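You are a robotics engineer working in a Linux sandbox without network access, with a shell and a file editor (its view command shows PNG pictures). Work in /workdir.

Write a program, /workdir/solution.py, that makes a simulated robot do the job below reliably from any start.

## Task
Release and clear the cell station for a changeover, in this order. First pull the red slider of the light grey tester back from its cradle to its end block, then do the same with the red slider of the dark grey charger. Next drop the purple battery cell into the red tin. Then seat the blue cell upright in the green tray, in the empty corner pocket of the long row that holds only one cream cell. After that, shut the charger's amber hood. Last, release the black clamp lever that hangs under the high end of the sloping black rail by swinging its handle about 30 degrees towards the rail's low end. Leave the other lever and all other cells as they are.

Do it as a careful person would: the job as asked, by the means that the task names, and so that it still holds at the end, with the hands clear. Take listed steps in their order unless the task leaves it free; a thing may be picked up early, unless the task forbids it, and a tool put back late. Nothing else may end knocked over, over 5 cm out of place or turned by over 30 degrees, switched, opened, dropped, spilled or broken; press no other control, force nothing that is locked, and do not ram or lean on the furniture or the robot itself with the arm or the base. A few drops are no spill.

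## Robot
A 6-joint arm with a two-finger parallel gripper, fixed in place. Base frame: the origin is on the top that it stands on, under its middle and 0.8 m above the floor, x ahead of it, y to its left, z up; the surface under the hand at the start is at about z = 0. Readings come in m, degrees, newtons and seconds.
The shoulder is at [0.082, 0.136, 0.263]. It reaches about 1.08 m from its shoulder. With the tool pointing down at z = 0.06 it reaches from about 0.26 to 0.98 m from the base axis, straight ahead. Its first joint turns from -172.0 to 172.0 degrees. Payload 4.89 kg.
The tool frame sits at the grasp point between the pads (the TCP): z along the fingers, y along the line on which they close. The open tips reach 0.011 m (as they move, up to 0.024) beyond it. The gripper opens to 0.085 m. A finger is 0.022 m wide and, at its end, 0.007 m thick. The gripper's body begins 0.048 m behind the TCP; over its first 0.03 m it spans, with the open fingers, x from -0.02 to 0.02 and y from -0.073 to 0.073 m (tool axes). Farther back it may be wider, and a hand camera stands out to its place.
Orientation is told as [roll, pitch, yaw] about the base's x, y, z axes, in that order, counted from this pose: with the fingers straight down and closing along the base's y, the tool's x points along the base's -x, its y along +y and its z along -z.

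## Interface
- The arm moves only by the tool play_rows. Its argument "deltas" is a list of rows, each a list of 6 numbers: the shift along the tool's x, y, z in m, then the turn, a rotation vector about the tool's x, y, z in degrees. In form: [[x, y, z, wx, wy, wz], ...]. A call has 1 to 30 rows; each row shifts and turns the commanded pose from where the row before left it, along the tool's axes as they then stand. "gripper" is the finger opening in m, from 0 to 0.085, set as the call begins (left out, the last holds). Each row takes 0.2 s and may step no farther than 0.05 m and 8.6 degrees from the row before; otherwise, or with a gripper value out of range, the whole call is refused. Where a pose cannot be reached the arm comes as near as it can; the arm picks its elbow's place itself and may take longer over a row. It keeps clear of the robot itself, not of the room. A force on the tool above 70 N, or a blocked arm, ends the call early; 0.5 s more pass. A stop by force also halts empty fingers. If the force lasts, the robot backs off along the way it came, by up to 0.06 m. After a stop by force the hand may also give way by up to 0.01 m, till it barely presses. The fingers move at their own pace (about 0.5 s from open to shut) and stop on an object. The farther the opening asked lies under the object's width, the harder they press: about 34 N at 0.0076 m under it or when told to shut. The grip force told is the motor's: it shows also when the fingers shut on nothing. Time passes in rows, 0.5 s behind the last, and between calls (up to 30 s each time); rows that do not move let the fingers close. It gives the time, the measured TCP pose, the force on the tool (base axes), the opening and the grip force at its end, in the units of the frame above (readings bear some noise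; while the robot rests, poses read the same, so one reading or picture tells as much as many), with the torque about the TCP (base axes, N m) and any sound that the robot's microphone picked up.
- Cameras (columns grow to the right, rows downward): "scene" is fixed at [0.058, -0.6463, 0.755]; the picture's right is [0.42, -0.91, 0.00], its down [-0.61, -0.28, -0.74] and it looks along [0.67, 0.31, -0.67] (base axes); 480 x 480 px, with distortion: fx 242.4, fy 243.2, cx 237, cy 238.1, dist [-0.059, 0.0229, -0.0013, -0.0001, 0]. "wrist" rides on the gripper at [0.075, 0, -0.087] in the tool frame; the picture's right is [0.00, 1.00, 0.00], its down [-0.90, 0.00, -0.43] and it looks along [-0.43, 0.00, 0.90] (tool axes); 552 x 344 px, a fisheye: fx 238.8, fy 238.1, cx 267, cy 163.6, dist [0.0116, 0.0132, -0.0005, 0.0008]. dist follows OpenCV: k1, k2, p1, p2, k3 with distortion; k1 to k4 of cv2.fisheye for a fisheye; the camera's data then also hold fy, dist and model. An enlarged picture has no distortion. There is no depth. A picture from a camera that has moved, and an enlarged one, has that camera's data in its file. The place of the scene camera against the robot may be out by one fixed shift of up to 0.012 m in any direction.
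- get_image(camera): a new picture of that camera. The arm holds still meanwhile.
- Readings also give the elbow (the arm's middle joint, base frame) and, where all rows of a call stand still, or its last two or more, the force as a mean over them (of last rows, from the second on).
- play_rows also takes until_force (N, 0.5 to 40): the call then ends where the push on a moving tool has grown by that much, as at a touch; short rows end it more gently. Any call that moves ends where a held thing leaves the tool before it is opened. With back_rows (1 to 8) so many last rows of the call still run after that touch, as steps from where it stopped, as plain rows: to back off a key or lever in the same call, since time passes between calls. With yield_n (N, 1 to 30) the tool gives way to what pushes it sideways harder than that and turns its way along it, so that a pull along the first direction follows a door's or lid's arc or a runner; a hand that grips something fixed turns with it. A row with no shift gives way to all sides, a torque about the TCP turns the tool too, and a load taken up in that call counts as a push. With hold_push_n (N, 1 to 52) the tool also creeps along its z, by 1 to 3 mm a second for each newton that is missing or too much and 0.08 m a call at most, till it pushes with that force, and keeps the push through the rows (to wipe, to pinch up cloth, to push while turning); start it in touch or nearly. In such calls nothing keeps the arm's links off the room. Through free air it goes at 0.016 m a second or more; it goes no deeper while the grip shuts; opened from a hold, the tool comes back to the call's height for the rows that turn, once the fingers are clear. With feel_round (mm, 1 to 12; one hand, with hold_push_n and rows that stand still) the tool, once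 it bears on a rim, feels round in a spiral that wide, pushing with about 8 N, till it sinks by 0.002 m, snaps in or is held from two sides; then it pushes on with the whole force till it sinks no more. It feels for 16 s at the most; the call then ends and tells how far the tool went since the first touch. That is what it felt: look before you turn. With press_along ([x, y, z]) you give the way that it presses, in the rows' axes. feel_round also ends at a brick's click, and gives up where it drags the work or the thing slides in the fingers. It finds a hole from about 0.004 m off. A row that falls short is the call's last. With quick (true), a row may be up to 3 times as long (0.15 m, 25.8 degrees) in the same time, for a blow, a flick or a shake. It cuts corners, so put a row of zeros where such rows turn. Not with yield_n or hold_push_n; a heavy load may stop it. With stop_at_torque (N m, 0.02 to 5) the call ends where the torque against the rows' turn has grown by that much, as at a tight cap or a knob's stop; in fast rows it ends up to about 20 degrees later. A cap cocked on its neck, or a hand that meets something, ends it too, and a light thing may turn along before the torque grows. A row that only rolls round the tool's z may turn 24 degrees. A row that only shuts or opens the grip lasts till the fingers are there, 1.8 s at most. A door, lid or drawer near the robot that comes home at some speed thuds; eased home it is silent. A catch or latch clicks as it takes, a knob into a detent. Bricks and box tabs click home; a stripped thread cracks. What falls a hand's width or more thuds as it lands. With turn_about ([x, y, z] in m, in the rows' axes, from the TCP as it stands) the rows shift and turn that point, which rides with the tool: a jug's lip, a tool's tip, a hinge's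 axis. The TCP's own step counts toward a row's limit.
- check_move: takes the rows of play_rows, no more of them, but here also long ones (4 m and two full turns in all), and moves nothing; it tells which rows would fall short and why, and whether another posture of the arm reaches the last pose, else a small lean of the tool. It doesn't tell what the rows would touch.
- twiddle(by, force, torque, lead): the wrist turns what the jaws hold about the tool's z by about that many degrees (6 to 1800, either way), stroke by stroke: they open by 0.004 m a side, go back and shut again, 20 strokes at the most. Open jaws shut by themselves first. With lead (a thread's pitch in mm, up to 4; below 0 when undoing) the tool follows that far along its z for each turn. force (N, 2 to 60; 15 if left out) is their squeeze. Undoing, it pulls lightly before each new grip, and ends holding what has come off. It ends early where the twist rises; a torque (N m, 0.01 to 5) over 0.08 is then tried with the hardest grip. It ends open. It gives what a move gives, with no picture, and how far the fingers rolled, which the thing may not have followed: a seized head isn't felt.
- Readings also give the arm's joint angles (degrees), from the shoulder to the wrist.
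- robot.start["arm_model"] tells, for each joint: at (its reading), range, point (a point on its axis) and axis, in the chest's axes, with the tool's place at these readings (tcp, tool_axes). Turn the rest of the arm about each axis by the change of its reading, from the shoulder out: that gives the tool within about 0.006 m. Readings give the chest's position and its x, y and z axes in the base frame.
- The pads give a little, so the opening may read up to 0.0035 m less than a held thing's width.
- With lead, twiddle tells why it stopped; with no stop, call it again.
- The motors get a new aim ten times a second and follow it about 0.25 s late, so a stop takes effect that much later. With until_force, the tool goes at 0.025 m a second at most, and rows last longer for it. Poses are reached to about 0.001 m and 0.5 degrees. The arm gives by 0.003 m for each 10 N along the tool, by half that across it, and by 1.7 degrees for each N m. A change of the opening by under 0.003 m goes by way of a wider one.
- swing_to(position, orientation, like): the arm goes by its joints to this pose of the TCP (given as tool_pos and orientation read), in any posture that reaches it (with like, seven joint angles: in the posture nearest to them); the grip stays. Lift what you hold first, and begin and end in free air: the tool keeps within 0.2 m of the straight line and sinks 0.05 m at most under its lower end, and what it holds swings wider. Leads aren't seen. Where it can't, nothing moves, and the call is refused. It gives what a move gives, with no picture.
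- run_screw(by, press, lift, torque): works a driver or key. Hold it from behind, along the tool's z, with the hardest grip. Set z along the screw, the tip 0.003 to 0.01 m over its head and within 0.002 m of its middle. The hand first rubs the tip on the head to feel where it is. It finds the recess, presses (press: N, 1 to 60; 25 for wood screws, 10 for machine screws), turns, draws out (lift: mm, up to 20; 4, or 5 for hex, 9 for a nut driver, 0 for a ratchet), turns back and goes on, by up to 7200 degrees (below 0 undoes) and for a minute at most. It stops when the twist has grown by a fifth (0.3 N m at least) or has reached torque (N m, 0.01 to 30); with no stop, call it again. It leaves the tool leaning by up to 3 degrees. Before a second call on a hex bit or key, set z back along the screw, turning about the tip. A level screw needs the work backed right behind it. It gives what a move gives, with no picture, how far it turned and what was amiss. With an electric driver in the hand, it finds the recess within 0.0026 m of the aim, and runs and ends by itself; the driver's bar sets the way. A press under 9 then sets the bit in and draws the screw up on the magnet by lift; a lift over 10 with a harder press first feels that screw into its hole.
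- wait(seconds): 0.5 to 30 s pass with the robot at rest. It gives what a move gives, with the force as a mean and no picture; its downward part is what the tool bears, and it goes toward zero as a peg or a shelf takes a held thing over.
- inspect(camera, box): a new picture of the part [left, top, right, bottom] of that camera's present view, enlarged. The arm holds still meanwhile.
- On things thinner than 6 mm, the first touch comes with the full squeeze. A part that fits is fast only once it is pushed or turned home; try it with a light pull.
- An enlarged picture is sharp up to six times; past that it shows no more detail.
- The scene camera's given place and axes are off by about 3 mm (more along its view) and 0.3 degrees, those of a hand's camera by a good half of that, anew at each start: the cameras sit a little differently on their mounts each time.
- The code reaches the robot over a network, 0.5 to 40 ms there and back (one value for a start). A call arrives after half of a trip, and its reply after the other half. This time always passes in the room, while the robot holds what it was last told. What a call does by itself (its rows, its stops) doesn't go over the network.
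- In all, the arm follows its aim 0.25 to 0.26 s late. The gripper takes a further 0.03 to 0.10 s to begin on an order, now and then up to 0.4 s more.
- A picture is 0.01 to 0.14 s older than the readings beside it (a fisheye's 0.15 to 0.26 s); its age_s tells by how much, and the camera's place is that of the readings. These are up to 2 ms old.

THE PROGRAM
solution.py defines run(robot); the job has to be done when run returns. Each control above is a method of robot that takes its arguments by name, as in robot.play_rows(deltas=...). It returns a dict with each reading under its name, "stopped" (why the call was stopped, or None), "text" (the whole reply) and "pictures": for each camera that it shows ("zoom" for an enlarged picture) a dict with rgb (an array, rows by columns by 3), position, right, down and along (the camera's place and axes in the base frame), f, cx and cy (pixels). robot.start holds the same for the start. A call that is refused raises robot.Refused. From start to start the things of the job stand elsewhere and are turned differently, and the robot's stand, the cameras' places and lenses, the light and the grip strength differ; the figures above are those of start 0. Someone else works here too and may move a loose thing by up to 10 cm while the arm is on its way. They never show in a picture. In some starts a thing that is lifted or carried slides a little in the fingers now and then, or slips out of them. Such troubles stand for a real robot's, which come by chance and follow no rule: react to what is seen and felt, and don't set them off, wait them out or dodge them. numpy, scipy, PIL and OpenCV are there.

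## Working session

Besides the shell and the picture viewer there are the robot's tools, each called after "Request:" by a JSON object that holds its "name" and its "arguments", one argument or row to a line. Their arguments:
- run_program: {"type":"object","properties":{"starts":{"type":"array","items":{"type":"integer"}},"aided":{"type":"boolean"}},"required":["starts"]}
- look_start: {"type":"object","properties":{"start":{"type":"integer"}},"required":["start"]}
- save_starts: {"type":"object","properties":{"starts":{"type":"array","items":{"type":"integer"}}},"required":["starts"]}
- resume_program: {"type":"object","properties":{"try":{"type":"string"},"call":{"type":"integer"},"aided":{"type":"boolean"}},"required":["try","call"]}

Start 0 reads:
clock: 0.0
tool_pos: [0.6402, 0.042, 0.4253]
orientation: [0.0, 0.0, 0.0]
wrist_force: [0.2, 0.0, -0.9]
torque: [-0.03, 0.01, -0.02]
finger_gap: 0.0851
finger_force: 0.0
joint angles: [-9.2, 10.1, 0.0, 82.0, 92.0, 90.0, -9.2]
elbow: [0.1356, -0.0059, 0.6816]
chest position: [0.0001, -0.0001, 0.263]
chest axes: [[1.0, 0.0, 0.0], [0.0, 1.0, 0.0], [0.0, 0.0, 1.0]]
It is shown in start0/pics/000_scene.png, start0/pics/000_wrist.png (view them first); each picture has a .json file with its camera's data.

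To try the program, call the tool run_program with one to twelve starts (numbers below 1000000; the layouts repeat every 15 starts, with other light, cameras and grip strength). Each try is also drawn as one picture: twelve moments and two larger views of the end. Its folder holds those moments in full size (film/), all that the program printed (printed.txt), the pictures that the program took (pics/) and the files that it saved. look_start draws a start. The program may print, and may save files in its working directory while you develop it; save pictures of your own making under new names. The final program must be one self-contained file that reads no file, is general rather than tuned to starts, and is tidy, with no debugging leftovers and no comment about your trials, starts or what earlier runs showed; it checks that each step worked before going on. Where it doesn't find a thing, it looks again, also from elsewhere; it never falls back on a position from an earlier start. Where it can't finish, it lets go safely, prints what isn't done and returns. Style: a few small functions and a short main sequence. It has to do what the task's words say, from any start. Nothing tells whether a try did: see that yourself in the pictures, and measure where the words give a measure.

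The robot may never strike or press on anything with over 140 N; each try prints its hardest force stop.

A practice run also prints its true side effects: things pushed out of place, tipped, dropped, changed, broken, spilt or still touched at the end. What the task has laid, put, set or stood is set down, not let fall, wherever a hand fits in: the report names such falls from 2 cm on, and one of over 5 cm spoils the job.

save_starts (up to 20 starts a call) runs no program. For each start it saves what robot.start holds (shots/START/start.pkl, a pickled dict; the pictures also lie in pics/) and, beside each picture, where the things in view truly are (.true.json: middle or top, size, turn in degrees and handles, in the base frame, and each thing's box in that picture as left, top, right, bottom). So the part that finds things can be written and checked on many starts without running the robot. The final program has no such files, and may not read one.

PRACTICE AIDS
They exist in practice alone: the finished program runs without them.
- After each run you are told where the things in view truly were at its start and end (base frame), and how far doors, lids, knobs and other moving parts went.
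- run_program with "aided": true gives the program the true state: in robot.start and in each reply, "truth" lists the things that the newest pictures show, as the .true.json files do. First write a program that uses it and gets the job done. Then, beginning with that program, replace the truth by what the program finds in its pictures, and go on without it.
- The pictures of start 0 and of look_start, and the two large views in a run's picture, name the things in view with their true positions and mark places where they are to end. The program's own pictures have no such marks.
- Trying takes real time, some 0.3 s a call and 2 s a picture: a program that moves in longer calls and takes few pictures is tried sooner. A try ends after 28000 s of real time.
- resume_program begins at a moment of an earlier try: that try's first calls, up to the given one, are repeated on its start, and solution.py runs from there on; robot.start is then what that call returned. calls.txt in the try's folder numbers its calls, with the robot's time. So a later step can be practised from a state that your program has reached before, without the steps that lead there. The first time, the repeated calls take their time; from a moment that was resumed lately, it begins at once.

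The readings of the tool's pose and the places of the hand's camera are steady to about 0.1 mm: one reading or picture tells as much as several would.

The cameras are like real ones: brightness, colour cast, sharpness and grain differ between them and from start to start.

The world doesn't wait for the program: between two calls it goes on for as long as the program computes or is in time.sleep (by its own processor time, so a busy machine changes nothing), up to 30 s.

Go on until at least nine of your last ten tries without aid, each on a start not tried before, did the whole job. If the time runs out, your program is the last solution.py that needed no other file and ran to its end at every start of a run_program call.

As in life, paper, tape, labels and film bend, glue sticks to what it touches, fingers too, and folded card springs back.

```bash
cd /workdir; ls -laR . | head -50; cat start0/pics/*.json; nproc; free -g; python3 -c "import cv2, numpy, scipy; print(cv2.__version__, numpy.__version__, scipy.__version__)"; pip list 2>/dev/null
```

```text
.:
total 16
drwxr-xr-x  4 agent agent 4096 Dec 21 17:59 .
drwxr-xr-x 22 root  root  4096 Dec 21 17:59 ..
drwxr-xr-x  2 agent agent 4096 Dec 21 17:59 pics
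drwxr-xr-x  3 agent agent 4096 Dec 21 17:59 start0

./pics:
total 8
drwxr-xr-x 2 agent agent 4096 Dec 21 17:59 .
drwxr-xr-x 4 agent agent 4096 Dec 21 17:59 ..

./start0:
total 12
drwxr-xr-x 3 agent agent 4096 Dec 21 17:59 .
drwxr-xr-x 4 agent agent 4096 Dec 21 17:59 ..
drwxr-xr-x 2 agent agent 4096 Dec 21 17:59 pics

./start0/pics:
total 580
drwxr-xr-x 2 agent agent   4096 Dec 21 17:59 .
drwxr-xr-x 3 agent agent   4096 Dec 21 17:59 ..
-rw-r--r-- 1 agent agent    276 Jan  1  1970 000_scene.json
-rw-r--r-- 1 agent agent 309344 Jan  1  1970 000_scene.png
-rw-r--r-- 1 agent agent    271 Jan  1  1970 000_wrist.json
-rw-r--r-- 1 agent agent 264810 Jan  1  1970 000_wrist.png
{"position": [0.058, -0.6463, 0.755], "right": [0.4218, -0.9067, 0.0], "down": [-0.6089, -0.2833, -0.7409], "along": [0.6718, 0.3125, -0.6716], "f": 242.4, "cx": 237.0, "cy": 238.1, "fy": 243.2, "dist": [-0.059, 0.0229, -0.0013, -0.0001, 0], "model": "radial", "age_s": 0.021}{"position": [0.5645, 0.0413, 0.5126], "right": [-0.0008, 1.0, 0.0007], "down": [0.9022, 0.0005, 0.4314], "along": [0.4314, 0.0009, -0.9022], "f": 238.8, "cx": 267.0, "cy": 163.6, "fy": 238.1, "dist": [0.0116, 0.0132, -0.0005, 0.0008], "model": "fisheye", "age_s": 0.208}2
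               total        used        free      shared  buff/cache   available
Mem:               3           0           3           0           0           3
Swap:              0           0           0
4.12.0 2.3.5 1.16.1
```

View /workdir/start0/pics/000_scene.png

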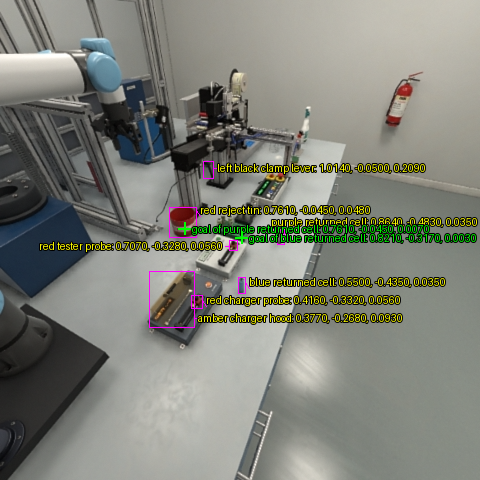

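View /workdir/start0/pics/000_wrist.png

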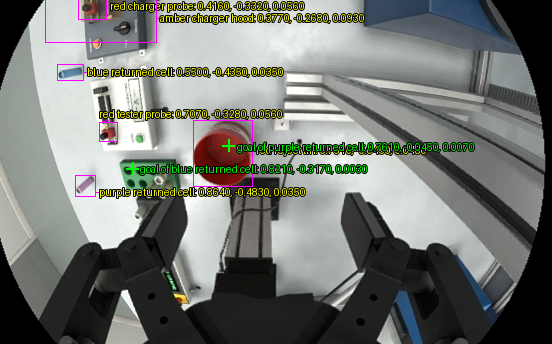

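Request:
{"name": "save_starts", "arguments": {
  "starts": [0,1,2,3,4,5,6,7,8,9,10,11,12,13,14]
}}

```text
shots/0: start.pkl, pics/000_scene.true.json, pics/000_wrist.true.json
shots/1: start.pkl, pics/000_scene.true.json, pics/000_wrist.true.json
shots/2: start.pkl, pics/000_scene.true.json, pics/000_wrist.true.json
shots/3: start.pkl, pics/000_scene.true.json, pics/000_wrist.true.json
shots/4: start.pkl, pics/000_scene.true.json, pics/000_wrist.true.json
shots/5: start.pkl, pics/000_scene.true.json, pics/000_wrist.true.json
shots/6: start.pkl, pics/000_scene.true.json, pics/000_wrist.true.json
shots/7: start.pkl, pics/000_scene.true.json, pics/000_wrist.true.json
shots/8: start.pkl, pics/000_scene.true.json, pics/000_wrist.true.json
shots/9: start.pkl, pics/000_scene.true.json, pics/000_wrist.true.json
shots/10: start.pkl, pics/000_scene.true.json, pics/000_wrist.true.json
shots/11: start.pkl, pics/000_scene.true.json, pics/000_wrist.true.json
shots/12: start.pkl, pics/000_scene.true.json, pics/000_wrist.true.json
shots/13: start.pkl, pics/000_scene.true.json, pics/000_wrist.true.json
shots/14: start.pkl, pics/000_scene.true.json, pics/000_wrist.true.json
```

```bash
cd /workdir; ls -R shots/0; cat shots/0/pics/000_scene.true.json; echo; cat shots/0/pics/000_wrist.true.json; echo; python3 -c "
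import pickle
d=pickle.load(open('shots/0/start.pkl','rb'))
for k,v in d.items():
    if k=='pictures':
        for c,p in v.items():
            print(c,{a:(b.shape if hasattr(b,'shape') else b) for a,b in p.items()})
    else: print(k,':',v)
"
```

```text
shots/0:
pics
start.pkl

shots/0/pics:
000_scene.json
000_scene.png
000_scene.true.json
000_wrist.json
000_wrist.png
000_wrist.true.json
{"time_s": 0.0, "things": [{"name": "red tester probe", "centre": [0.707, -0.328, 0.056], "handles": [[0.708, -0.328, 0.073]], "moves": "slides", "axis": [-1.0, 0.0, 0.0], "now": 0.013, "shut_open": [0.0, 0.013], "box": [229, 240, 237, 250]}, {"name": "red charger probe", "centre": [0.416, -0.332, 0.056], "handles": [[0.417, -0.332, 0.073]], "moves": "slides", "axis": [-1.0, 0.0, 0.0], "now": 0.013, "shut_open": [0.0, 0.013], "box": [191, 295, 202, 308]}, {"name": "purple returned cell", "centre": [0.864, -0.483, 0.035], "size": [0.021, 0.021, 0.07], "yaw": -2.0, "tilt": 0, "foot_top_z": [0.0, 0.07], "box": [277, 230, 284, 244]}, {"name": "red reject tin", "centre": [0.761, -0.045, 0.048], "size": [0.116, 0.113, 0.095], "yaw": 154.0, "tilt": 0, "foot_top_z": [0.0, 0.095], "box": [169, 207, 196, 237]}, {"name": "blue returned cell", "centre": [0.55, -0.435, 0.035], "size": [0.021, 0.021, 0.07], "yaw": 0.0, "tilt": 0, "foot_top_z": [0.0, 0.07], "box": [238, 277, 245, 293]}, {"name": "green finished tray pocket one", "top": [0.821, -0.317, 0.003], "size": [0.024, 0.024], "yaw": 0.0}, {"name": "amber charger hood", "centre": [0.377, -0.268, 0.093], "handles": [[0.377, -0.277, 0.14]], "moves": "turns", "axis": [-1.0, 0.0, 0.0], "pivot": [0.377, -0.288, 0.045], "now": 80.0, "shut_open": [0.0, 80.0], "box": [149, 271, 194, 327]}, {"name": "left black clamp lever", "centre": [1.014, -0.05,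 0.209], "handles": [[1.015, -0.06, 0.182]], "moves": "turns", "axis": [0.0, -1.0, 0.0], "pivot": [1.013, -0.054, 0.23], "now": -0.0, "shut_open": [0.0, 32.0], "box": [203, 161, 213, 178]}]}
{"time_s": 0.0, "things": [{"name": "red tester probe", "centre": [0.707, -0.328, 0.056], "handles": [[0.708, -0.328, 0.073]], "moves": "slides", "axis": [-1.0, 0.0, 0.0], "now": 0.013, "shut_open": [0.0, 0.013], "box": [99, 122, 117, 141]}, {"name": "red charger probe", "centre": [0.416, -0.332, 0.056], "handles": [[0.417, -0.332, 0.073]], "moves": "slides", "axis": [-1.0, 0.0, 0.0], "now": 0.013, "shut_open": [0.0, 0.013], "box": [78, -7, 106, 19]}, {"name": "purple returned cell", "centre": [0.864, -0.483, 0.035], "size": [0.021, 0.021, 0.07], "yaw": -2.0, "tilt": 0, "foot_top_z": [0.0, 0.07], "box": [75, 175, 95, 196]}, {"name": "red reject tin", "centre": [0.761, -0.045, 0.048], "size": [0.116, 0.113, 0.095], "yaw": 154.0, "tilt": 0, "foot_top_z": [0.0, 0.095], "box": [193, 120, 252, 186]}, {"name": "blue returned cell", "centre": [0.55, -0.435, 0.035], "size": [0.021, 0.021, 0.07], "yaw": 0.0, "tilt": 0, "foot_top_z": [0.0, 0.07], "box": [57, 64, 83, 80]}, {"name": "green finished tray pocket one", "top": [0.821, -0.317, 0.003], "size": [0.024, 0.024], "yaw": 0.0}, {"name": "amber charger hood", "centre": [0.377, -0.268, 0.093], "handles": [[0.377, -0.277, 0.14]], "moves": "turns", "axis": [-1.0, 0.0, 0.0], "pivot": [0.377, -0.288, 0.045], "now": 80.0, "shut_open": [0.0, 80.0], "box": [45, -83, 156, 42]}, {"name": "left black clamp lever", "centre": [1.014, -0.05, 0.209], "handles": [[1.015, -0.06, 0.182]], "moves": "turns", "axis": [0.0, -1.0, 0.0], "pivot": [1.013, -0.054, 0.23], "now": -0.0, "shut_open": [0.0, 32.0]}]}
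stopped : None
text : clock: 0.0
tool_pos: [0.6402, 0.042, 0.4253]
orientation: [0.0, 0.0, 0.0]
wrist_force: [0.2, 0.0, -0.9]
torque: [-0.03, 0.01, -0.02]
finger_gap: 0.0851
finger_force: 0.0
joint angles: [-9.2, 10.1, 0.0, 82.0, 92.0, 90.0, -9.2]
elbow: [0.1356, -0.0059, 0.6816]
chest position: [0.0001, -0.0001, 0.263]
chest axes: [[1.0, 0.0, 0.0], [0.0, 1.0, 0.0], [0.0, 0.0, 1.0]]
clock : 0.0
tool_pos : [0.6402, 0.042, 0.4253]
orientation : [0.0, 0.0, 0.0]
wrist_force : [0.2, 0.0, -0.9]
torque : [-0.03, 0.01, -0.02]
finger_gap : 0.0851
finger_force : 0.0
joint angles : [-9.2, 10.1, 0.0, 82.0, 92.0, 90.0, -9.2]
elbow : [0.1356, -0.0059, 0.6816]
chest position : [0.0001, -0.0001, 0.263]
chest axes : [[1.0, 0.0, 0.0], [0.0, 1.0, 0.0], [0.0, 0.0, 1.0]]
scene {'position': (3,), 'right': (3,), 'down': (3,), 'along': (3,), 'f': 242.4, 'cx': 237.0, 'cy': 238.1, 'fy': 243.2, 'dist': (5,), 'model': 'radial', 'age_s': 0.021, 'rgb': (480, 480, 3)}
wrist {'position': (3,), 'right': (3,), 'down': (3,), 'along': (3,), 'f': 238.8, 'cx': 267.0, 'cy': 163.6, 'fy': 238.1, 'dist': (4,), 'model': 'fisheye', 'age_s': 0.208, 'rgb': (344, 552, 3)}
arm_model : {'at': [-9.18, 10.08, 0.0, 81.98, 92.05, 90.0, -9.17], 'range': [[-170.0, 170.0], [-95.0, 112.0], [0.0, 0.0], [2.0, 164.0], [-66.0, 273.0], [-170.0, 170.0], [-175.0, 175.0]], 'point': [[0.06, 0.0, 0.0], [0.082, 0.1362, 0.0], [0.082, 0.1362, 0.0], [0.1345, -0.0049, 0.4185], [0.5213, -0.0674, 0.4044], [0.5415, 0.058, 0.4044], [0.6402, 0.042, 0.3044]], 'axis': [[0.0, 0.0, 1.0], [0.1595, 0.9872, 0.0], [0.0, 0.0, 0.0], [0.1595, 0.9872, 0.0], [-0.1595, -0.9872, 0.0], [-0.9872, 0.1595, 0.0002], [-0.0002, 0.0, -1.0]], 'slides': [False, False, False, False, False, False, False], 'tcp': [0.6402, 0.042, 0.1623], 'tool_axes': [[-1.0, 0.0001, 0.0002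], [0.0001, 1.0, 0.0], [-0.0002, 0.0, -1.0]]}
```

```bash
cd /workdir; python3 -c "
import json,pickle
for s in range(15):
    d=pickle.load(open(f'shots/{s}/start.pkl','rb'))
    print('== start',s,d['tool_pos'],d['orientation'],d['joint angles'], 'scene',d['pictures']['scene']['position'],d['pictures']['scene']['along'], d['pictures']['scene']['f'],d['pictures']['wrist']['f'],d['pictures']['wrist']['position'])
    seen={}
    for c in ('scene','wrist'):
        for t in json.load(open(f'shots/{s}/pics/000_{c}.true.json'))['things']:
            seen.setdefault(t['name'],t)
    for n,t in seen.items():
        print('   ',n,{k:v for k,v in t.items() if k not in('name','box','moves','foot_top_z','tilt')})
"
python3 -c "
from PIL import Image
import pickle
W=Image.new('RGB',(480*4,480*4))
V=Image.new('RGB',(552*3,344*5))
for s in range(15):
    d=pickle.load(open(f'/workdir/shots/{s}/start.pkl','rb'))
    W.paste(Image.fromarray(d['pictures']['scene']['rgb']),(480*(s%4),480*(s//4)))
    V.paste(Image.fromarray(d['pictures']['wrist']['rgb']),(552*(s%3),344*(s//3)))
W.save('/tmp/scenes.png');V.save('/tmp/wrists.png')
"
```

```text
== start 0 [0.6402, 0.042, 0.4253] [0.0, 0.0, 0.0] [-9.2, 10.1, 0.0, 82.0, 92.0, 90.0, -9.2] scene [ 0.058  -0.6463  0.755 ] [ 0.6718  0.3125 -0.6716] 242.4 238.8 [0.5645 0.0413 0.5126]
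    red tester probe {'centre': [0.707, -0.328, 0.056], 'handles': [[0.708, -0.328, 0.073]], 'axis': [-1.0, 0.0, 0.0], 'now': 0.013, 'shut_open': [0.0, 0.013]}
    red charger probe {'centre': [0.416, -0.332, 0.056], 'handles': [[0.417, -0.332, 0.073]], 'axis': [-1.0, 0.0, 0.0], 'now': 0.013, 'shut_open': [0.0, 0.013]}
    purple returned cell {'centre': [0.864, -0.483, 0.035], 'size': [0.021, 0.021, 0.07], 'yaw': -2.0}
    red reject tin {'centre': [0.761, -0.045, 0.048], 'size': [0.116, 0.113, 0.095], 'yaw': 154.0}
    blue returned cell {'centre': [0.55, -0.435, 0.035], 'size': [0.021, 0.021, 0.07], 'yaw': 0.0}
    green finished tray pocket one {'top': [0.821, -0.317, 0.003], 'size': [0.024, 0.024], 'yaw': 0.0}
    amber charger hood {'centre': [0.377, -0.268, 0.093], 'handles': [[0.377, -0.277, 0.14]], 'axis': [-1.0, 0.0, 0.0], 'pivot': [0.377, -0.288, 0.045], 'now': 80.0, 'shut_open': [0.0, 80.0]}
    left black clamp lever {'centre': [1.014, -0.05, 0.209], 'handles': [[1.015, -0.06, 0.182]], 'axis': [0.0, -1.0, 0.0], 'pivot': [1.013, -0.054, 0.23], 'now': -0.0, 'shut_open': [0.0, 32.0]}
== start 1 [0.5235, 0.1678, 0.3716] [0.0, 0.0, 0.0] [4.2, -1.4, 0.0, 102.3, 100.9, 90.0, 4.2] scene [ 0.2248 -0.6423  0.7682] [ 0.3955  0.6445 -0.6544] 263.7 238.8 [0.4493 0.1688 0.4592]
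    red tester probe {'centre': [0.707, -0.328, 0.056], 'handles': [[0.708, -0.328, 0.073]], 'axis': [-1.0, 0.0, 0.0], 'now': 0.013, 'shut_open': [0.0, 0.013]}
    red charger probe {'centre': [0.416, -0.332, 0.056], 'handles': [[0.417, -0.332, 0.073]], 'axis': [-1.0, 0.0, 0.0], 'now': 0.013, 'shut_open': [0.0, 0.013]}
    purple returned cell {'centre': [0.895, -0.39, 0.035], 'size': [0.021, 0.021, 0.07], 'yaw': 0.0}
    red reject tin {'centre': [0.534, 0.027, 0.048], 'size': [0.116, 0.113, 0.095], 'yaw': -134.0}
    blue returned cell {'centre': [0.55, -0.399, 0.035], 'size': [0.021, 0.021, 0.07], 'yaw': 0.0}
    green finished tray pocket one {'top': [0.821, -0.281, 0.003], 'size': [0.024, 0.024], 'yaw': 0.0}
    amber charger hood {'centre': [0.377, -0.268, 0.093], 'handles': [[0.377, -0.277, 0.14]], 'axis': [-1.0, 0.0, 0.0], 'pivot': [0.377, -0.288, 0.045], 'now': 80.0, 'shut_open': [0.0, 80.0]}
    left black clamp lever {'centre': [1.014, -0.05, 0.209], 'handles': [[1.015, -0.06, 0.182]], 'axis': [0.0, -1.0, 0.0], 'pivot': [1.013, -0.054, 0.23], 'now': -0.0, 'shut_open': [0.0, 32.0]}
== start 2 [0.3604, -0.2938, 0.4222] [0.0, 0.0, 0.0] [-63.0, -12.7, 0.0, 104.7, 92.0, 90.0, -63.0] scene [ 0.0547 -0.4985  0.7651] [ 0.3917  0.1286 -0.9111] 172.3 238.8 [ 0.2847 -0.2934  0.5094]
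    red tester probe {'centre': [0.268, -0.732, 0.056], 'handles': [[0.269, -0.732, 0.073]], 'axis': [-0.71, 0.71, 0.0], 'now': 0.013, 'shut_open': [0.0, 0.013]}
    red charger probe {'centre': [0.06, -0.529, 0.056], 'handles': [[0.06, -0.53, 0.073]], 'axis': [-0.71, 0.71, 0.0], 'now': 0.013, 'shut_open': [0.0, 0.013]}
    purple returned cell {'centre': [-0.064, -0.746, 0.035], 'size': [0.021, 0.021, 0.07], 'yaw': -90.0}
    red reject tin {'centre': [0.395, -0.517, 0.048], 'size': [0.116, 0.113, 0.095], 'yaw': -176.0}
    blue returned cell {'centre': [0.09, -0.688, 0.035], 'size': [0.021, 0.021, 0.07], 'yaw': -45.0}
    green finished tray pocket one {'top': [0.365, -0.796, 0.003], 'size': [0.024, 0.024], 'yaw': -45.0}
    amber charger hood {'centre': [0.077, -0.456, 0.093], 'handles': [[0.071, -0.463, 0.14]], 'axis': [-0.71, 0.71, 0.0], 'pivot': [0.063, -0.47, 0.045], 'now': 80.0, 'shut_open': [0.0, 80.0]}
    left black clamp lever {'centre': [0.682, -0.752, 0.209], 'handles': [[0.676, -0.76, 0.182]], 'axis': [-0.71, -0.71, 0.0], 'pivot': [0.678, -0.754, 0.23], 'now': -0.0, 'shut_open': [0.0, 32.0]}
== start 3 [0.3848, 0.4109, 0.399] [0.0, 0.0, 0.0] [36.8, 2.3, 0.0, 94.5, 96.8, 90.0, 36.8] scene [0.2211 0.6493 0.7511] [ 0.0978 -0.0638 -0.9932] 171.0 238.8 [0.3103 0.4119 0.4866]
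    red tester probe {'centre': [0.328, 0.607, 0.056], 'handles': [[0.328, 0.608, 0.073]], 'axis': [0.0, -1.0, 0.0], 'now': 0.013, 'shut_open': [0.0, 0.013]}
    red charger probe {'centre': [0.332, 0.316, 0.056], 'handles': [[0.332, 0.317, 0.073]], 'axis': [0.0, -1.0, 0.0], 'now': 0.013, 'shut_open': [0.0, 0.013]}
    purple returned cell {'centre': [0.552, 0.798, 0.035], 'size': [0.021, 0.021, 0.07], 'yaw': 64.0}
    red reject tin {'centre': [0.085, 0.525, 0.048], 'size': [0.116, 0.113, 0.095], 'yaw': 155.0}
    blue returned cell {'centre': [0.408, 0.45, 0.035], 'size': [0.021, 0.021, 0.07], 'yaw': 90.0}
    green finished tray pocket one {'top': [0.29, 0.721, 0.003], 'size': [0.024, 0.024], 'yaw': 90.0}
    amber charger hood {'centre': [0.268, 0.277, 0.093], 'handles': [[0.277, 0.277, 0.14]], 'axis': [0.0, -1.0, 0.0], 'pivot': [0.288, 0.277, 0.045], 'now': 80.0, 'shut_open': [0.0, 80.0]}
    left black clamp lever {'centre': [0.05, 0.914, 0.209], 'handles': [[0.06, 0.915, 0.182]], 'axis': [1.0, 0.0, 0.0], 'pivot': [0.054, 0.913, 0.23], 'now': -0.0, 'shut_open': [0.0, 32.0]}
    orange charge button {'centre': [0.33, 0.398, 0.045], 'handles': [[0.33, 0.398, 0.049]], 'axis': [0.0, 0.0, -1.0], 'now': -0.0, 'shut_open': [0.0, 0.003]}
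    black charge dial {'centre': [0.253, 0.378, 0.049], 'handles': [[0.253, 0.378, 0.055]], 'axis': [0.0, 0.0, -1.0], 'pivot': [0.253, 0.378, 0.04], 'now': 0.0, 'shut_open': [0.0, 90.0]}
    green test button {'centre': [0.247, 0.628, 0.045], 'handles': [[0.247, 0.628, 0.049]], 'axis': [0.0, 0.0, -1.0], 'now': -0.0, 'shut_open': [0.0, 0.003]}
== start 4 [0.5091, -0.0763, 0.3789] [0.0, 0.0, 0.0] [-26.7, -6.9, 0.0, 106.3, 99.4, 90.0, -26.7] scene [ 0.0554 -0.4946  0.7668] [ 0.4505  0.4512 -0.7704] 232.8 238.8 [ 0.4342 -0.0758  0.4664]
    red tester probe {'centre': [0.607, -0.328, 0.056], 'handles': [[0.608, -0.328, 0.073]], 'axis': [-1.0, 0.0, 0.0], 'now': 0.013, 'shut_open': [0.0, 0.013]}
    red charger probe {'centre': [0.316, -0.332, 0.056], 'handles': [[0.317, -0.332, 0.073]], 'axis': [-1.0, 0.0, 0.0], 'now': 0.013, 'shut_open': [0.0, 0.013]}
    purple returned cell {'centre': [0.399, -0.47, 0.035], 'size': [0.021, 0.021, 0.07], 'yaw': -152.0}
    red reject tin {'centre': [0.361, -0.111, 0.048], 'size': [0.116, 0.113, 0.095], 'yaw': 161.0}
    blue returned cell {'centre': [0.45, -0.495, 0.035], 'size': [0.021, 0.021, 0.07], 'yaw': 0.0}
    green finished tray pocket one {'top': [0.721, -0.377, 0.003], 'size': [0.024, 0.024], 'yaw': 0.0}
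    amber charger hood {'centre': [0.277, -0.268, 0.093], 'handles': [[0.277, -0.277, 0.14]], 'axis': [-1.0, 0.0, 0.0], 'pivot': [0.277, -0.288, 0.045], 'now': 80.0, 'shut_open': [0.0, 80.0]}
    left black clamp lever {'centre': [0.914, -0.05, 0.209], 'handles': [[0.915, -0.06, 0.182]], 'axis': [0.0, -1.0, 0.0], 'pivot': [0.913, -0.054, 0.23], 'now': -0.0, 'shut_open': [0.0, 32.0]}
    green test button {'centre': [0.628, -0.247, 0.045], 'handles': [[0.628, -0.247, 0.049]], 'axis': [0.0, 0.0, -1.0], 'now': -0.0, 'shut_open': [0.0, 0.003]}
    black charge dial {'centre': [0.378, -0.253, 0.049], 'handles': [[0.378, -0.253, 0.055]], 'axis': [0.0, 0.0, -1.0], 'pivot': [0.378, -0.253, 0.04], 'now': 0.0, 'shut_open': [0.0, 90.0]}
    orange charge button {'centre': [0.398, -0.33, 0.045], 'handles': [[0.398, -0.33, 0.049]], 'axis': [0.0, 0.0, -1.0], 'now': -0.0, 'shut_open': [0.0, 0.003]}
    labelled cell {'centre': [0.721, -0.263, 0.038], 'size': [0.021, 0.021, 0.07], 'yaw': 63.0}
== start 5 [0.3336, -0.4536, 0.3468] [0.0, 0.0, 0.0] [-73.6, 4.4, 0.0, 100.0, 104.5, 90.0, -73.6] scene [ 0.4023 -0.4958  0.5921] [ 0.1954  0.3521 -0.9153] 193.8 238.8 [ 0.2583 -0.4547  0.4342]
    red tester probe {'centre': [0.707, -0.328, 0.056], 'handles': [[0.708, -0.328, 0.073]], 'axis': [-1.0, 0.0, 0.0], 'now': 0.013, 'shut_open': [0.0, 0.013]}
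    red charger probe {'centre': [0.416, -0.332, 0.056], 'handles': [[0.417, -0.332, 0.073]], 'axis': [-1.0, 0.0, 0.0], 'now': 0.013, 'shut_open': [0.0, 0.013]}
    purple returned cell {'centre': [0.666, -0.396, 0.035], 'size': [0.021, 0.021, 0.07], 'yaw': -123.0}
    red reject tin {'centre': [0.484, -0.081, 0.048], 'size': [0.116, 0.113, 0.095], 'yaw': -34.0}
    blue returned cell {'centre': [0.55, -0.399, 0.035], 'size': [0.021, 0.021, 0.07], 'yaw': 0.0}
    green finished tray pocket one {'top': [0.821, -0.281, 0.003], 'size': [0.024, 0.024], 'yaw': 0.0}
    amber charger hood {'centre': [0.377, -0.268, 0.093], 'handles': [[0.377, -0.277, 0.14]], 'axis': [-1.0, 0.0, 0.0], 'pivot': [0.377, -0.288, 0.045], 'now': 80.0, 'shut_open': [0.0, 80.0]}
    left black clamp lever {'centre': [1.014, -0.05, 0.209], 'handles': [[1.015, -0.06, 0.182]], 'axis': [0.0, -1.0, 0.0], 'pivot': [1.013, -0.054, 0.23], 'now': -0.0, 'shut_open': [0.0, 32.0]}
    orange charge button {'centre': [0.498, -0.33, 0.045], 'handles': [[0.498, -0.33, 0.049]], 'axis': [0.0, 0.0, -1.0], 'now': -0.0, 'shut_open': [0.0, 0.003]}
    black charge dial {'centre': [0.478, -0.253, 0.049], 'handles': [[0.478, -0.253, 0.055]], 'axis': [0.0, 0.0, -1.0], 'pivot': [0.478, -0.253, 0.04], 'now': 0.0, 'shut_open': [0.0, 90.0]}
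== start 6 [-0.0452, -0.5583, 0.4177] [0.0, 0.0, 0.1] [-114.3, 8.2, 0.0, 85.3, 93.5, 90.0, -114.4] scene [ 0.3957 -0.503   0.6052] [-0.3547 -0.2485 -0.9013] 171.0 238.8 [-0.1211 -0.5581  0.505 ]
    red tester probe {'centre': [0.268, -0.732, 0.056], 'handles': [[0.269, -0.732, 0.073]], 'axis': [-0.71, 0.71, 0.0], 'now': 0.013, 'shut_open': [0.0, 0.013]}
    red charger probe {'centre': [0.06, -0.529, 0.056], 'handles': [[0.06, -0.53, 0.073]], 'axis': [-0.71, 0.71, 0.0], 'now': 0.013, 'shut_open': [0.0, 0.013]}
    purple returned cell {'centre': [-0.026, -0.834, 0.035], 'size': [0.021, 0.021, 0.07], 'yaw': -85.0}
    red reject tin {'centre': [0.35, -0.405, 0.048], 'size': [0.116, 0.113, 0.095], 'yaw': 125.0}
    blue returned cell {'centre': [0.091, -0.687, 0.035], 'size': [0.021, 0.021, 0.07], 'yaw': -45.0}
    green finished tray pocket one {'top': [0.366, -0.795, 0.003], 'size': [0.024, 0.024], 'yaw': -45.0}
    amber charger hood {'centre': [0.077, -0.456, 0.093], 'handles': [[0.071, -0.463, 0.14]], 'axis': [-0.71, 0.71, 0.0], 'pivot': [0.063, -0.47, 0.045], 'now': 80.0, 'shut_open': [0.0, 80.0]}
    left black clamp lever {'centre': [0.682, -0.752, 0.209], 'handles': [[0.676, -0.76, 0.182]], 'axis': [-0.71, -0.71, 0.0], 'pivot': [0.678, -0.754, 0.23], 'now': -0.0, 'shut_open': [0.0, 32.0]}
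    orange charge button {'centre': [0.119, -0.585, 0.045], 'handles': [[0.119, -0.585, 0.049]], 'axis': [0.0, 0.0, -1.0], 'now': -0.0, 'shut_open': [0.0, 0.003]}
    black charge dial {'centre': [0.159, -0.517, 0.049], 'handles': [[0.159, -0.517, 0.055]], 'axis': [0.0, 0.0, -1.0], 'pivot': [0.159, -0.517, 0.04], 'now': 0.0, 'shut_open': [0.0, 90.0]}
== start 7 [0.6389, -0.0104, 0.3964] [0.0, 0.0, 0.0] [-14.4, 10.0, 0.0, 86.3, 96.3, 90.0, -14.4] scene [ 0.2253 -0.6409  0.7703] [ 0.4429  0.7592 -0.477 ] 246.2 238.8 [ 0.5645 -0.01    0.4839]
    red tester probe {'centre': [0.661, 0.197, 0.056], 'handles': [[0.662, 0.198, 0.073]], 'axis': [-0.71, -0.71, 0.0], 'now': 0.013, 'shut_open': [0.0, 0.013]}
    red charger probe {'centre': [0.458, -0.011, 0.056], 'handles': [[0.459, -0.011, 0.073]], 'axis': [-0.71, -0.71, 0.0], 'now': 0.013, 'shut_open': [0.0, 0.013]}
    purple returned cell {'centre': [0.753, 0.008, 0.035], 'size': [0.021, 0.021, 0.07], 'yaw': -95.0}
    red reject tin {'centre': [0.226, 0.274, 0.048], 'size': [0.116, 0.113, 0.095], 'yaw': -128.0}
    blue returned cell {'centre': [0.595, 0.041, 0.035], 'size': [0.021, 0.021, 0.07], 'yaw': 45.0}
    green finished tray pocket one {'top': [0.704, 0.316, 0.003], 'size': [0.024, 0.024], 'yaw': 45.0}
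    amber charger hood {'centre': [0.385, 0.006, 0.093], 'handles': [[0.392, 0.0, 0.14]], 'axis': [-0.71, -0.71, 0.0], 'pivot': [0.4, -0.008, 0.045], 'now': 80.0, 'shut_open': [0.0, 80.0]}
    left black clamp lever {'centre': [0.681, 0.611, 0.209], 'handles': [[0.69, 0.605, 0.182]], 'axis': [0.71, -0.71, 0.0], 'pivot': [0.684, 0.607, 0.23], 'now': -0.0, 'shut_open': [0.0, 32.0]}
    orange charge button {'centre': [0.515, 0.048, 0.045], 'handles': [[0.515, 0.048, 0.049]], 'axis': [0.0, 0.0, -1.0], 'now': -0.0, 'shut_open': [0.0, 0.003]}
    black charge dial {'centre': [0.446, 0.088, 0.049], 'handles': [[0.446, 0.088, 0.055]], 'axis': [0.0, 0.0, -1.0], 'pivot': [0.446, 0.088, 0.04], 'now': 0.0, 'shut_open': [0.0, 90.0]}
    green test button {'centre': [0.619, 0.269, 0.045], 'handles': [[0.619, 0.269, 0.049]], 'axis': [0.0, 0.0, -1.0], 'now': -0.0, 'shut_open': [0.0, 0.003]}
== start 8 [0.63, -0.0273, 0.3258] [0.0, 0.0, 0.0] [-16.3, 10.7, 0.0, 96.0, 106.7, 90.0, -16.3] scene [ 0.2252 -0.6439  0.7671] [ 0.429   0.5059 -0.7484] 261.3 238.8 [ 0.5544 -0.027   0.4133]
    red tester probe {'centre': [0.707, -0.378, 0.056], 'handles': [[0.708, -0.378, 0.073]], 'axis': [-1.0, 0.0, 0.0], 'now': 0.013, 'shut_open': [0.0, 0.013]}
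    red charger probe {'centre': [0.416, -0.382, 0.056], 'handles': [[0.417, -0.382, 0.073]], 'axis': [-1.0, 0.0, 0.0], 'now': 0.013, 'shut_open': [0.0, 0.013]}
    purple returned cell {'centre': [0.899, -0.514, 0.035], 'size': [0.021, 0.021, 0.07], 'yaw': -178.0}
    red reject tin {'centre': [0.558, -0.151, 0.048], 'size': [0.116, 0.113, 0.095], 'yaw': -146.0}
    blue returned cell {'centre': [0.55, -0.443, 0.035], 'size': [0.021, 0.021, 0.07], 'yaw': 0.0}
    green finished tray pocket one {'top': [0.821, -0.325, 0.003], 'size': [0.024, 0.024], 'yaw': 0.0}
    amber charger hood {'centre': [0.377, -0.318, 0.093], 'handles': [[0.377, -0.327, 0.14]], 'axis': [-1.0, 0.0, 0.0], 'pivot': [0.377, -0.338, 0.045], 'now': 80.0, 'shut_open': [0.0, 80.0]}
    left black clamp lever {'centre': [1.014, -0.1, 0.209], 'handles': [[1.015, -0.11, 0.182]], 'axis': [0.0, -1.0, 0.0], 'pivot': [1.013, -0.104, 0.23], 'now': -0.0, 'shut_open': [0.0, 32.0]}
    labelled cell {'centre': [0.821, -0.211, 0.038], 'size': [0.021, 0.021, 0.07], 'yaw': 63.0}
    green test button {'centre': [0.728, -0.297, 0.045], 'handles': [[0.728, -0.297, 0.049]], 'axis': [0.0, 0.0, -1.0], 'now': -0.0, 'shut_open': [0.0, 0.003]}
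    black charge dial {'centre': [0.478, -0.303, 0.049], 'handles': [[0.478, -0.303, 0.055]], 'axis': [0.0, 0.0, -1.0], 'pivot': [0.478, -0.303, 0.04], 'now': 0.0, 'shut_open': [0.0, 90.0]}
    green finished tray {'centre': [0.84, -0.268, 0.013], 'size': [0.082, 0.158, 0.026], 'yaw': 0.0}
== start 9 [0.5746, -0.2604, 0.413] [-0.1, 0.0, 0.0] [-40.3, 9.4, 0.0, 84.5, 94.0, 90.0, -40.3] scene [ 0.3991 -0.6402  0.5961] [-0.0763  0.8135 -0.5766] 223.2 238.8 [ 0.4989 -0.2601  0.5003]
    red tester probe {'centre': [0.697, 0.233, 0.056], 'handles': [[0.697, 0.233, 0.073]], 'axis': [-0.71, -0.71, 0.0], 'now': 0.013, 'shut_open': [0.0, 0.013]}
    red charger probe {'centre': [0.494, 0.024, 0.056], 'handles': [[0.494, 0.025, 0.073]], 'axis': [-0.71, -0.71, 0.0], 'now': 0.013, 'shut_open': [0.0, 0.013]}
    purple returned cell {'centre': [0.709, 0.03, 0.035], 'size': [0.021, 0.021, 0.07], 'yaw': 105.0}
    red reject tin {'centre': [0.349, 0.338, 0.048], 'size': [0.116, 0.113, 0.095], 'yaw': 39.0}
    blue returned cell {'centre': [0.645, 0.062, 0.035], 'size': [0.021, 0.021, 0.07], 'yaw': 45.0}
    green finished tray pocket one {'top': [0.753, 0.337, 0.003], 'size': [0.024, 0.024], 'yaw': 45.0}
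    amber charger hood {'centre': [0.421, 0.042, 0.093], 'handles': [[0.427, 0.035, 0.14]], 'axis': [-0.71, -0.71, 0.0], 'pivot': [0.435, 0.027, 0.045], 'now': 80.0, 'shut_open': [0.0, 80.0]}
    left black clamp lever {'centre': [0.717, 0.646, 0.209], 'handles': [[0.725, 0.64, 0.182]], 'axis': [0.71, -0.71, 0.0], 'pivot': [0.719, 0.642, 0.23], 'now': -0.0, 'shut_open': [0.0, 32.0]}
== start 10 [0.563, -0.2544, 0.3267] [-0.1, 0.0, 0.0] [-40.6, 9.8, 0.0, 97.0, 106.8, 90.0, -40.6] scene [ 0.4045 -0.6421  0.7553] [ 0.3726  0.6617 -0.6506] 210.5 238.8 [ 0.4881 -0.2548  0.414 ]
    red tester probe {'centre': [0.707, -0.328, 0.056], 'handles': [[0.708, -0.328, 0.073]], 'axis': [-1.0, 0.0, 0.0], 'now': 0.013, 'shut_open': [0.0, 0.013]}
    red charger probe {'centre': [0.416, -0.332, 0.056], 'handles': [[0.417, -0.332, 0.073]], 'axis': [-1.0, 0.0, 0.0], 'now': 0.013, 'shut_open': [0.0, 0.013]}
    purple returned cell {'centre': [0.751, -0.532, 0.035], 'size': [0.021, 0.021, 0.07], 'yaw': -170.0}
    red reject tin {'centre': [0.558, -0.127, 0.048], 'size': [0.116, 0.113, 0.095], 'yaw': 139.0}
    blue returned cell {'centre': [0.55, -0.438, 0.035], 'size': [0.021, 0.021, 0.07], 'yaw': 0.0}
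    green finished tray pocket one {'top': [0.821, -0.32, 0.003], 'size': [0.024, 0.024], 'yaw': 0.0}
    amber charger hood {'centre': [0.377, -0.268, 0.093], 'handles': [[0.377, -0.277, 0.14]], 'axis': [-1.0, 0.0, 0.0], 'pivot': [0.377, -0.288, 0.045], 'now': 80.0, 'shut_open': [0.0, 80.0]}
    left black clamp lever {'centre': [1.014, -0.05, 0.209], 'handles': [[1.015, -0.06, 0.182]], 'axis': [0.0, -1.0, 0.0], 'pivot': [1.013, -0.054, 0.23], 'now': -0.0, 'shut_open': [0.0, 32.0]}
    black charge dial {'centre': [0.478, -0.253, 0.049], 'handles': [[0.478, -0.253, 0.055]], 'axis': [0.0, 0.0, -1.0], 'pivot': [0.478, -0.253, 0.04], 'now': 0.0, 'shut_open': [0.0, 90.0]}
    orange charge button {'centre': [0.498, -0.33, 0.045], 'handles': [[0.498, -0.33, 0.049]], 'axis': [0.0, 0.0, -1.0], 'now': -0.0, 'shut_open': [0.0, 0.003]}
    green test button {'centre': [0.728, -0.247, 0.045], 'handles': [[0.728, -0.247, 0.049]], 'axis': [0.0, 0.0, -1.0], 'now': -0.0, 'shut_open': [0.0, 0.003]}
    charger contact pin {'centre': [0.321, -0.332, 0.054], 'axis': [-1.0, 0.0, 0.0], 'now': -0.0, 'shut_open': [0.0, 0.004]}
    labelled cell {'centre': [0.821, -0.206, 0.038], 'size': [0.021, 0.021, 0.07], 'yaw': 63.0}
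    green finished tray {'centre': [0.84, -0.263, 0.013], 'size': [0.082, 0.158, 0.026], 'yaw': 0.0}
== start 11 [0.4238, 0.1164, 0.4125] [0.0, 0.0, 0.0] [-2.8, -18.4, 0.0, 110.1, 91.7, 90.0, -2.8] scene [ 0.0589 -0.4946  0.61  ] [ 0.7389  0.451  -0.5007] 198.1 238.8 [0.3487 0.117  0.5   ]
    red tester probe {'centre': [0.707, -0.378, 0.056], 'handles': [[0.708, -0.378, 0.073]], 'axis': [-1.0, 0.0, 0.0], 'now': 0.013, 'shut_open': [0.0, 0.013]}
    red charger probe {'centre': [0.416, -0.382, 0.056], 'handles': [[0.417, -0.382, 0.073]], 'axis': [-1.0, 0.0, 0.0], 'now': 0.013, 'shut_open': [0.0, 0.013]}
    purple returned cell {'centre': [0.508, -0.557, 0.035], 'size': [0.021, 0.021, 0.07], 'yaw': 172.0}
    red reject tin {'centre': [0.543, -0.183, 0.048], 'size': [0.116, 0.113, 0.095], 'yaw': -80.0}
    blue returned cell {'centre': [0.55, -0.453, 0.035], 'size': [0.021, 0.021, 0.07], 'yaw': 0.0}
    green finished tray pocket one {'top': [0.821, -0.335, 0.003], 'size': [0.024, 0.024], 'yaw': 0.0}
    amber charger hood {'centre': [0.377, -0.318, 0.093], 'handles': [[0.377, -0.327, 0.14]], 'axis': [-1.0, 0.0, 0.0], 'pivot': [0.377, -0.338, 0.045], 'now': 80.0, 'shut_open': [0.0, 80.0]}
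    left black clamp lever {'centre': [1.014, -0.1, 0.209], 'handles': [[1.015, -0.11, 0.182]], 'axis': [0.0, -1.0, 0.0], 'pivot': [1.013, -0.104, 0.23], 'now': -0.0, 'shut_open': [0.0, 32.0]}
== start 12 [0.6279, -0.0131, 0.3318] [0.0, 0.0, 0.0] [-15.0, 10.2, 0.0, 95.8, 105.9, 90.0, -15.0] scene [ 0.0568 -0.6435  0.6086] [ 0.5646  0.544  -0.6207] 248.5 238.8 [ 0.553  -0.0127  0.4193]
    red tester probe {'centre': [0.707, -0.328, 0.056], 'handles': [[0.708, -0.328, 0.073]], 'axis': [-1.0, 0.0, 0.0], 'now': 0.013, 'shut_open': [0.0, 0.013]}
    red charger probe {'centre': [0.416, -0.332, 0.056], 'handles': [[0.417, -0.332, 0.073]], 'axis': [-1.0, 0.0, 0.0], 'now': 0.013, 'shut_open': [0.0, 0.013]}
    purple returned cell {'centre': [0.588, -0.427, 0.035], 'size': [0.021, 0.021, 0.07], 'yaw': 14.0}
    red reject tin {'centre': [0.535, 0.043, 0.048], 'size': [0.116, 0.113, 0.095], 'yaw': -26.0}
    blue returned cell {'centre': [0.55, -0.423, 0.035], 'size': [0.021, 0.021, 0.07], 'yaw': 0.0}
    green finished tray pocket one {'top': [0.821, -0.305, 0.003], 'size': [0.024, 0.024], 'yaw': 0.0}
    amber charger hood {'centre': [0.377, -0.268, 0.093], 'handles': [[0.377, -0.277, 0.14]], 'axis': [-1.0, 0.0, 0.0], 'pivot': [0.377, -0.288, 0.045], 'now': 80.0, 'shut_open': [0.0, 80.0]}
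    left black clamp lever {'centre': [1.014, -0.05, 0.209], 'handles': [[1.015, -0.06, 0.182]], 'axis': [0.0, -1.0, 0.0], 'pivot': [1.013, -0.054, 0.23], 'now': -0.0, 'shut_open': [0.0, 32.0]}
    green test button {'centre': [0.728, -0.247, 0.045], 'handles': [[0.728, -0.247, 0.049]], 'axis': [0.0, 0.0, -1.0], 'now': -0.0, 'shut_open': [0.0, 0.003]}
    labelled cell {'centre': [0.821, -0.191, 0.038], 'size': [0.021, 0.021, 0.07], 'yaw': 63.0}
    black charge dial {'centre': [0.478, -0.253, 0.049], 'handles': [[0.478, -0.253, 0.055]], 'axis': [0.0, 0.0, -1.0], 'pivot': [0.478, -0.253, 0.04], 'now': 0.0, 'shut_open': [0.0, 90.0]}
    orange charge button {'centre': [0.498, -0.33, 0.045], 'handles': [[0.498, -0.33, 0.049]], 'axis': [0.0, 0.0, -1.0], 'now': -0.0, 'shut_open': [0.0, 0.003]}
    green finished tray {'centre': [0.84, -0.248, 0.013], 'size': [0.082, 0.158, 0.026], 'yaw': 0.0}
== start 13 [0.4755, -0.239, 0.3453] [0.0, 0.0, 0.0] [-46.1, -2.5, 0.0, 107.4, 104.8, 90.0, -46.1] scene [ 0.0562 -0.6471  0.7662] [ 0.512   0.2463 -0.8229] 209.1 238.8 [ 0.4012 -0.2393  0.4326]
    red tester probe {'centre': [0.607, -0.328, 0.056], 'handles': [[0.608, -0.328, 0.073]], 'axis': [-1.0, 0.0, 0.0], 'now': 0.013, 'shut_open': [0.0, 0.013]}
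    red charger probe {'centre': [0.316, -0.332, 0.056], 'handles': [[0.317, -0.332, 0.073]], 'axis': [-1.0, 0.0, 0.0], 'now': 0.013, 'shut_open': [0.0, 0.013]}
    purple returned cell {'centre': [0.421, -0.517, 0.035], 'size': [0.021, 0.021, 0.07], 'yaw': 54.0}
    red reject tin {'centre': [0.586, -0.112, 0.048], 'size': [0.116, 0.113, 0.095], 'yaw': -88.0}
    blue returned cell {'centre': [0.45, -0.372, 0.035], 'size': [0.021, 0.021, 0.07], 'yaw': 0.0}
    green finished tray pocket one {'top': [0.721, -0.254, 0.003], 'size': [0.024, 0.024], 'yaw': 0.0}
    amber charger hood {'centre': [0.277, -0.268, 0.093], 'handles': [[0.277, -0.277, 0.14]], 'axis': [-1.0, 0.0, 0.0], 'pivot': [0.277, -0.288, 0.045], 'now': 80.0, 'shut_open': [0.0, 80.0]}
    left black clamp lever {'centre': [0.914, -0.05, 0.209], 'handles': [[0.915, -0.06, 0.182]], 'axis': [0.0, -1.0, 0.0], 'pivot': [0.913, -0.054, 0.23], 'now': -0.0, 'shut_open': [0.0, 32.0]}
    black charge dial {'centre': [0.378, -0.253, 0.049], 'handles': [[0.378, -0.253, 0.055]], 'axis': [0.0, 0.0, -1.0], 'pivot': [0.378, -0.253, 0.04], 'now': 0.0, 'shut_open': [0.0, 90.0]}
    orange charge button {'centre': [0.398, -0.33, 0.045], 'handles': [[0.398, -0.33, 0.049]], 'axis': [0.0, 0.0, -1.0], 'now': -0.0, 'shut_open': [0.0, 0.003]}
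    green test button {'centre': [0.628, -0.247, 0.045], 'handles': [[0.628, -0.247, 0.049]], 'axis': [0.0, 0.0, -1.0], 'now': -0.0, 'shut_open': [0.0, 0.003]}
    charger contact pin {'centre': [0.221, -0.332, 0.054], 'axis': [-1.0, 0.0, 0.0], 'now': -0.0, 'shut_open': [0.0, 0.004]}
    labelled cell {'centre': [0.721, -0.14, 0.038], 'size': [0.021, 0.021, 0.07], 'yaw': 63.0}
    green finished tray {'centre': [0.74, -0.197, 0.013], 'size': [0.082, 0.158, 0.026], 'yaw': 0.0}
== start 14 [0.5786, -0.0177, 0.3509] [0.0, 0.0, 0.0] [-16.9, 2.8, 0.0, 101.1, 104.0, 90.0, -17.0] scene [ 0.4022 -0.6413  0.6082] [ 0.1795  0.7315 -0.6578] 216.4 238.8 [ 0.5044 -0.0183  0.4384]
    red tester probe {'centre': [0.607, -0.328, 0.056], 'handles': [[0.608, -0.328, 0.073]], 'axis': [-1.0, 0.0, 0.0], 'now': 0.013, 'shut_open': [0.0, 0.013]}
    red charger probe {'centre': [0.316, -0.332, 0.056], 'handles': [[0.317, -0.332, 0.073]], 'axis': [-1.0, 0.0, 0.0], 'now': 0.013, 'shut_open': [0.0, 0.013]}
    purple returned cell {'centre': [0.559, -0.397, 0.035], 'size': [0.021, 0.021, 0.07], 'yaw': 117.0}
    red reject tin {'centre': [0.416, 0.08, 0.048], 'size': [0.116, 0.113, 0.095], 'yaw': -68.0}
    blue returned cell {'centre': [0.45, -0.384, 0.035], 'size': [0.021, 0.021, 0.07], 'yaw': 0.0}
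    green finished tray pocket one {'top': [0.721, -0.266, 0.003], 'size': [0.024, 0.024], 'yaw': 0.0}
    amber charger hood {'centre': [0.277, -0.268, 0.093], 'handles': [[0.277, -0.277, 0.14]], 'axis': [-1.0, 0.0, 0.0], 'pivot': [0.277, -0.288, 0.045], 'now': 80.0, 'shut_open': [0.0, 80.0]}
    left black clamp lever {'centre': [0.914, -0.05, 0.209], 'handles': [[0.915, -0.06, 0.182]], 'axis': [0.0, -1.0, 0.0], 'pivot': [0.913, -0.054, 0.23], 'now': -0.0, 'shut_open': [0.0, 32.0]}
    labelled cell {'centre': [0.721, -0.152, 0.038], 'size': [0.021, 0.021, 0.07], 'yaw': 63.0}
    green test button {'centre': [0.628, -0.247, 0.045], 'handles': [[0.628, -0.247, 0.049]], 'axis': [0.0, 0.0, -1.0], 'now': -0.0, 'shut_open': [0.0, 0.003]}
    green finished tray {'centre': [0.74, -0.209, 0.013], 'size': [0.082, 0.158, 0.026], 'yaw': 0.0}
    black charge dial {'centre': [0.378, -0.253, 0.049], 'handles': [[0.378, -0.253, 0.055]], 'axis': [0.0, 0.0, -1.0], 'pivot': [0.378, -0.253, 0.04], 'now': 0.0, 'shut_open': [0.0, 90.0]}
    new cell {'centre': [0.833, -0.207, 0.038], 'size': [0.021, 0.021, 0.07], 'yaw': -141.0}
```

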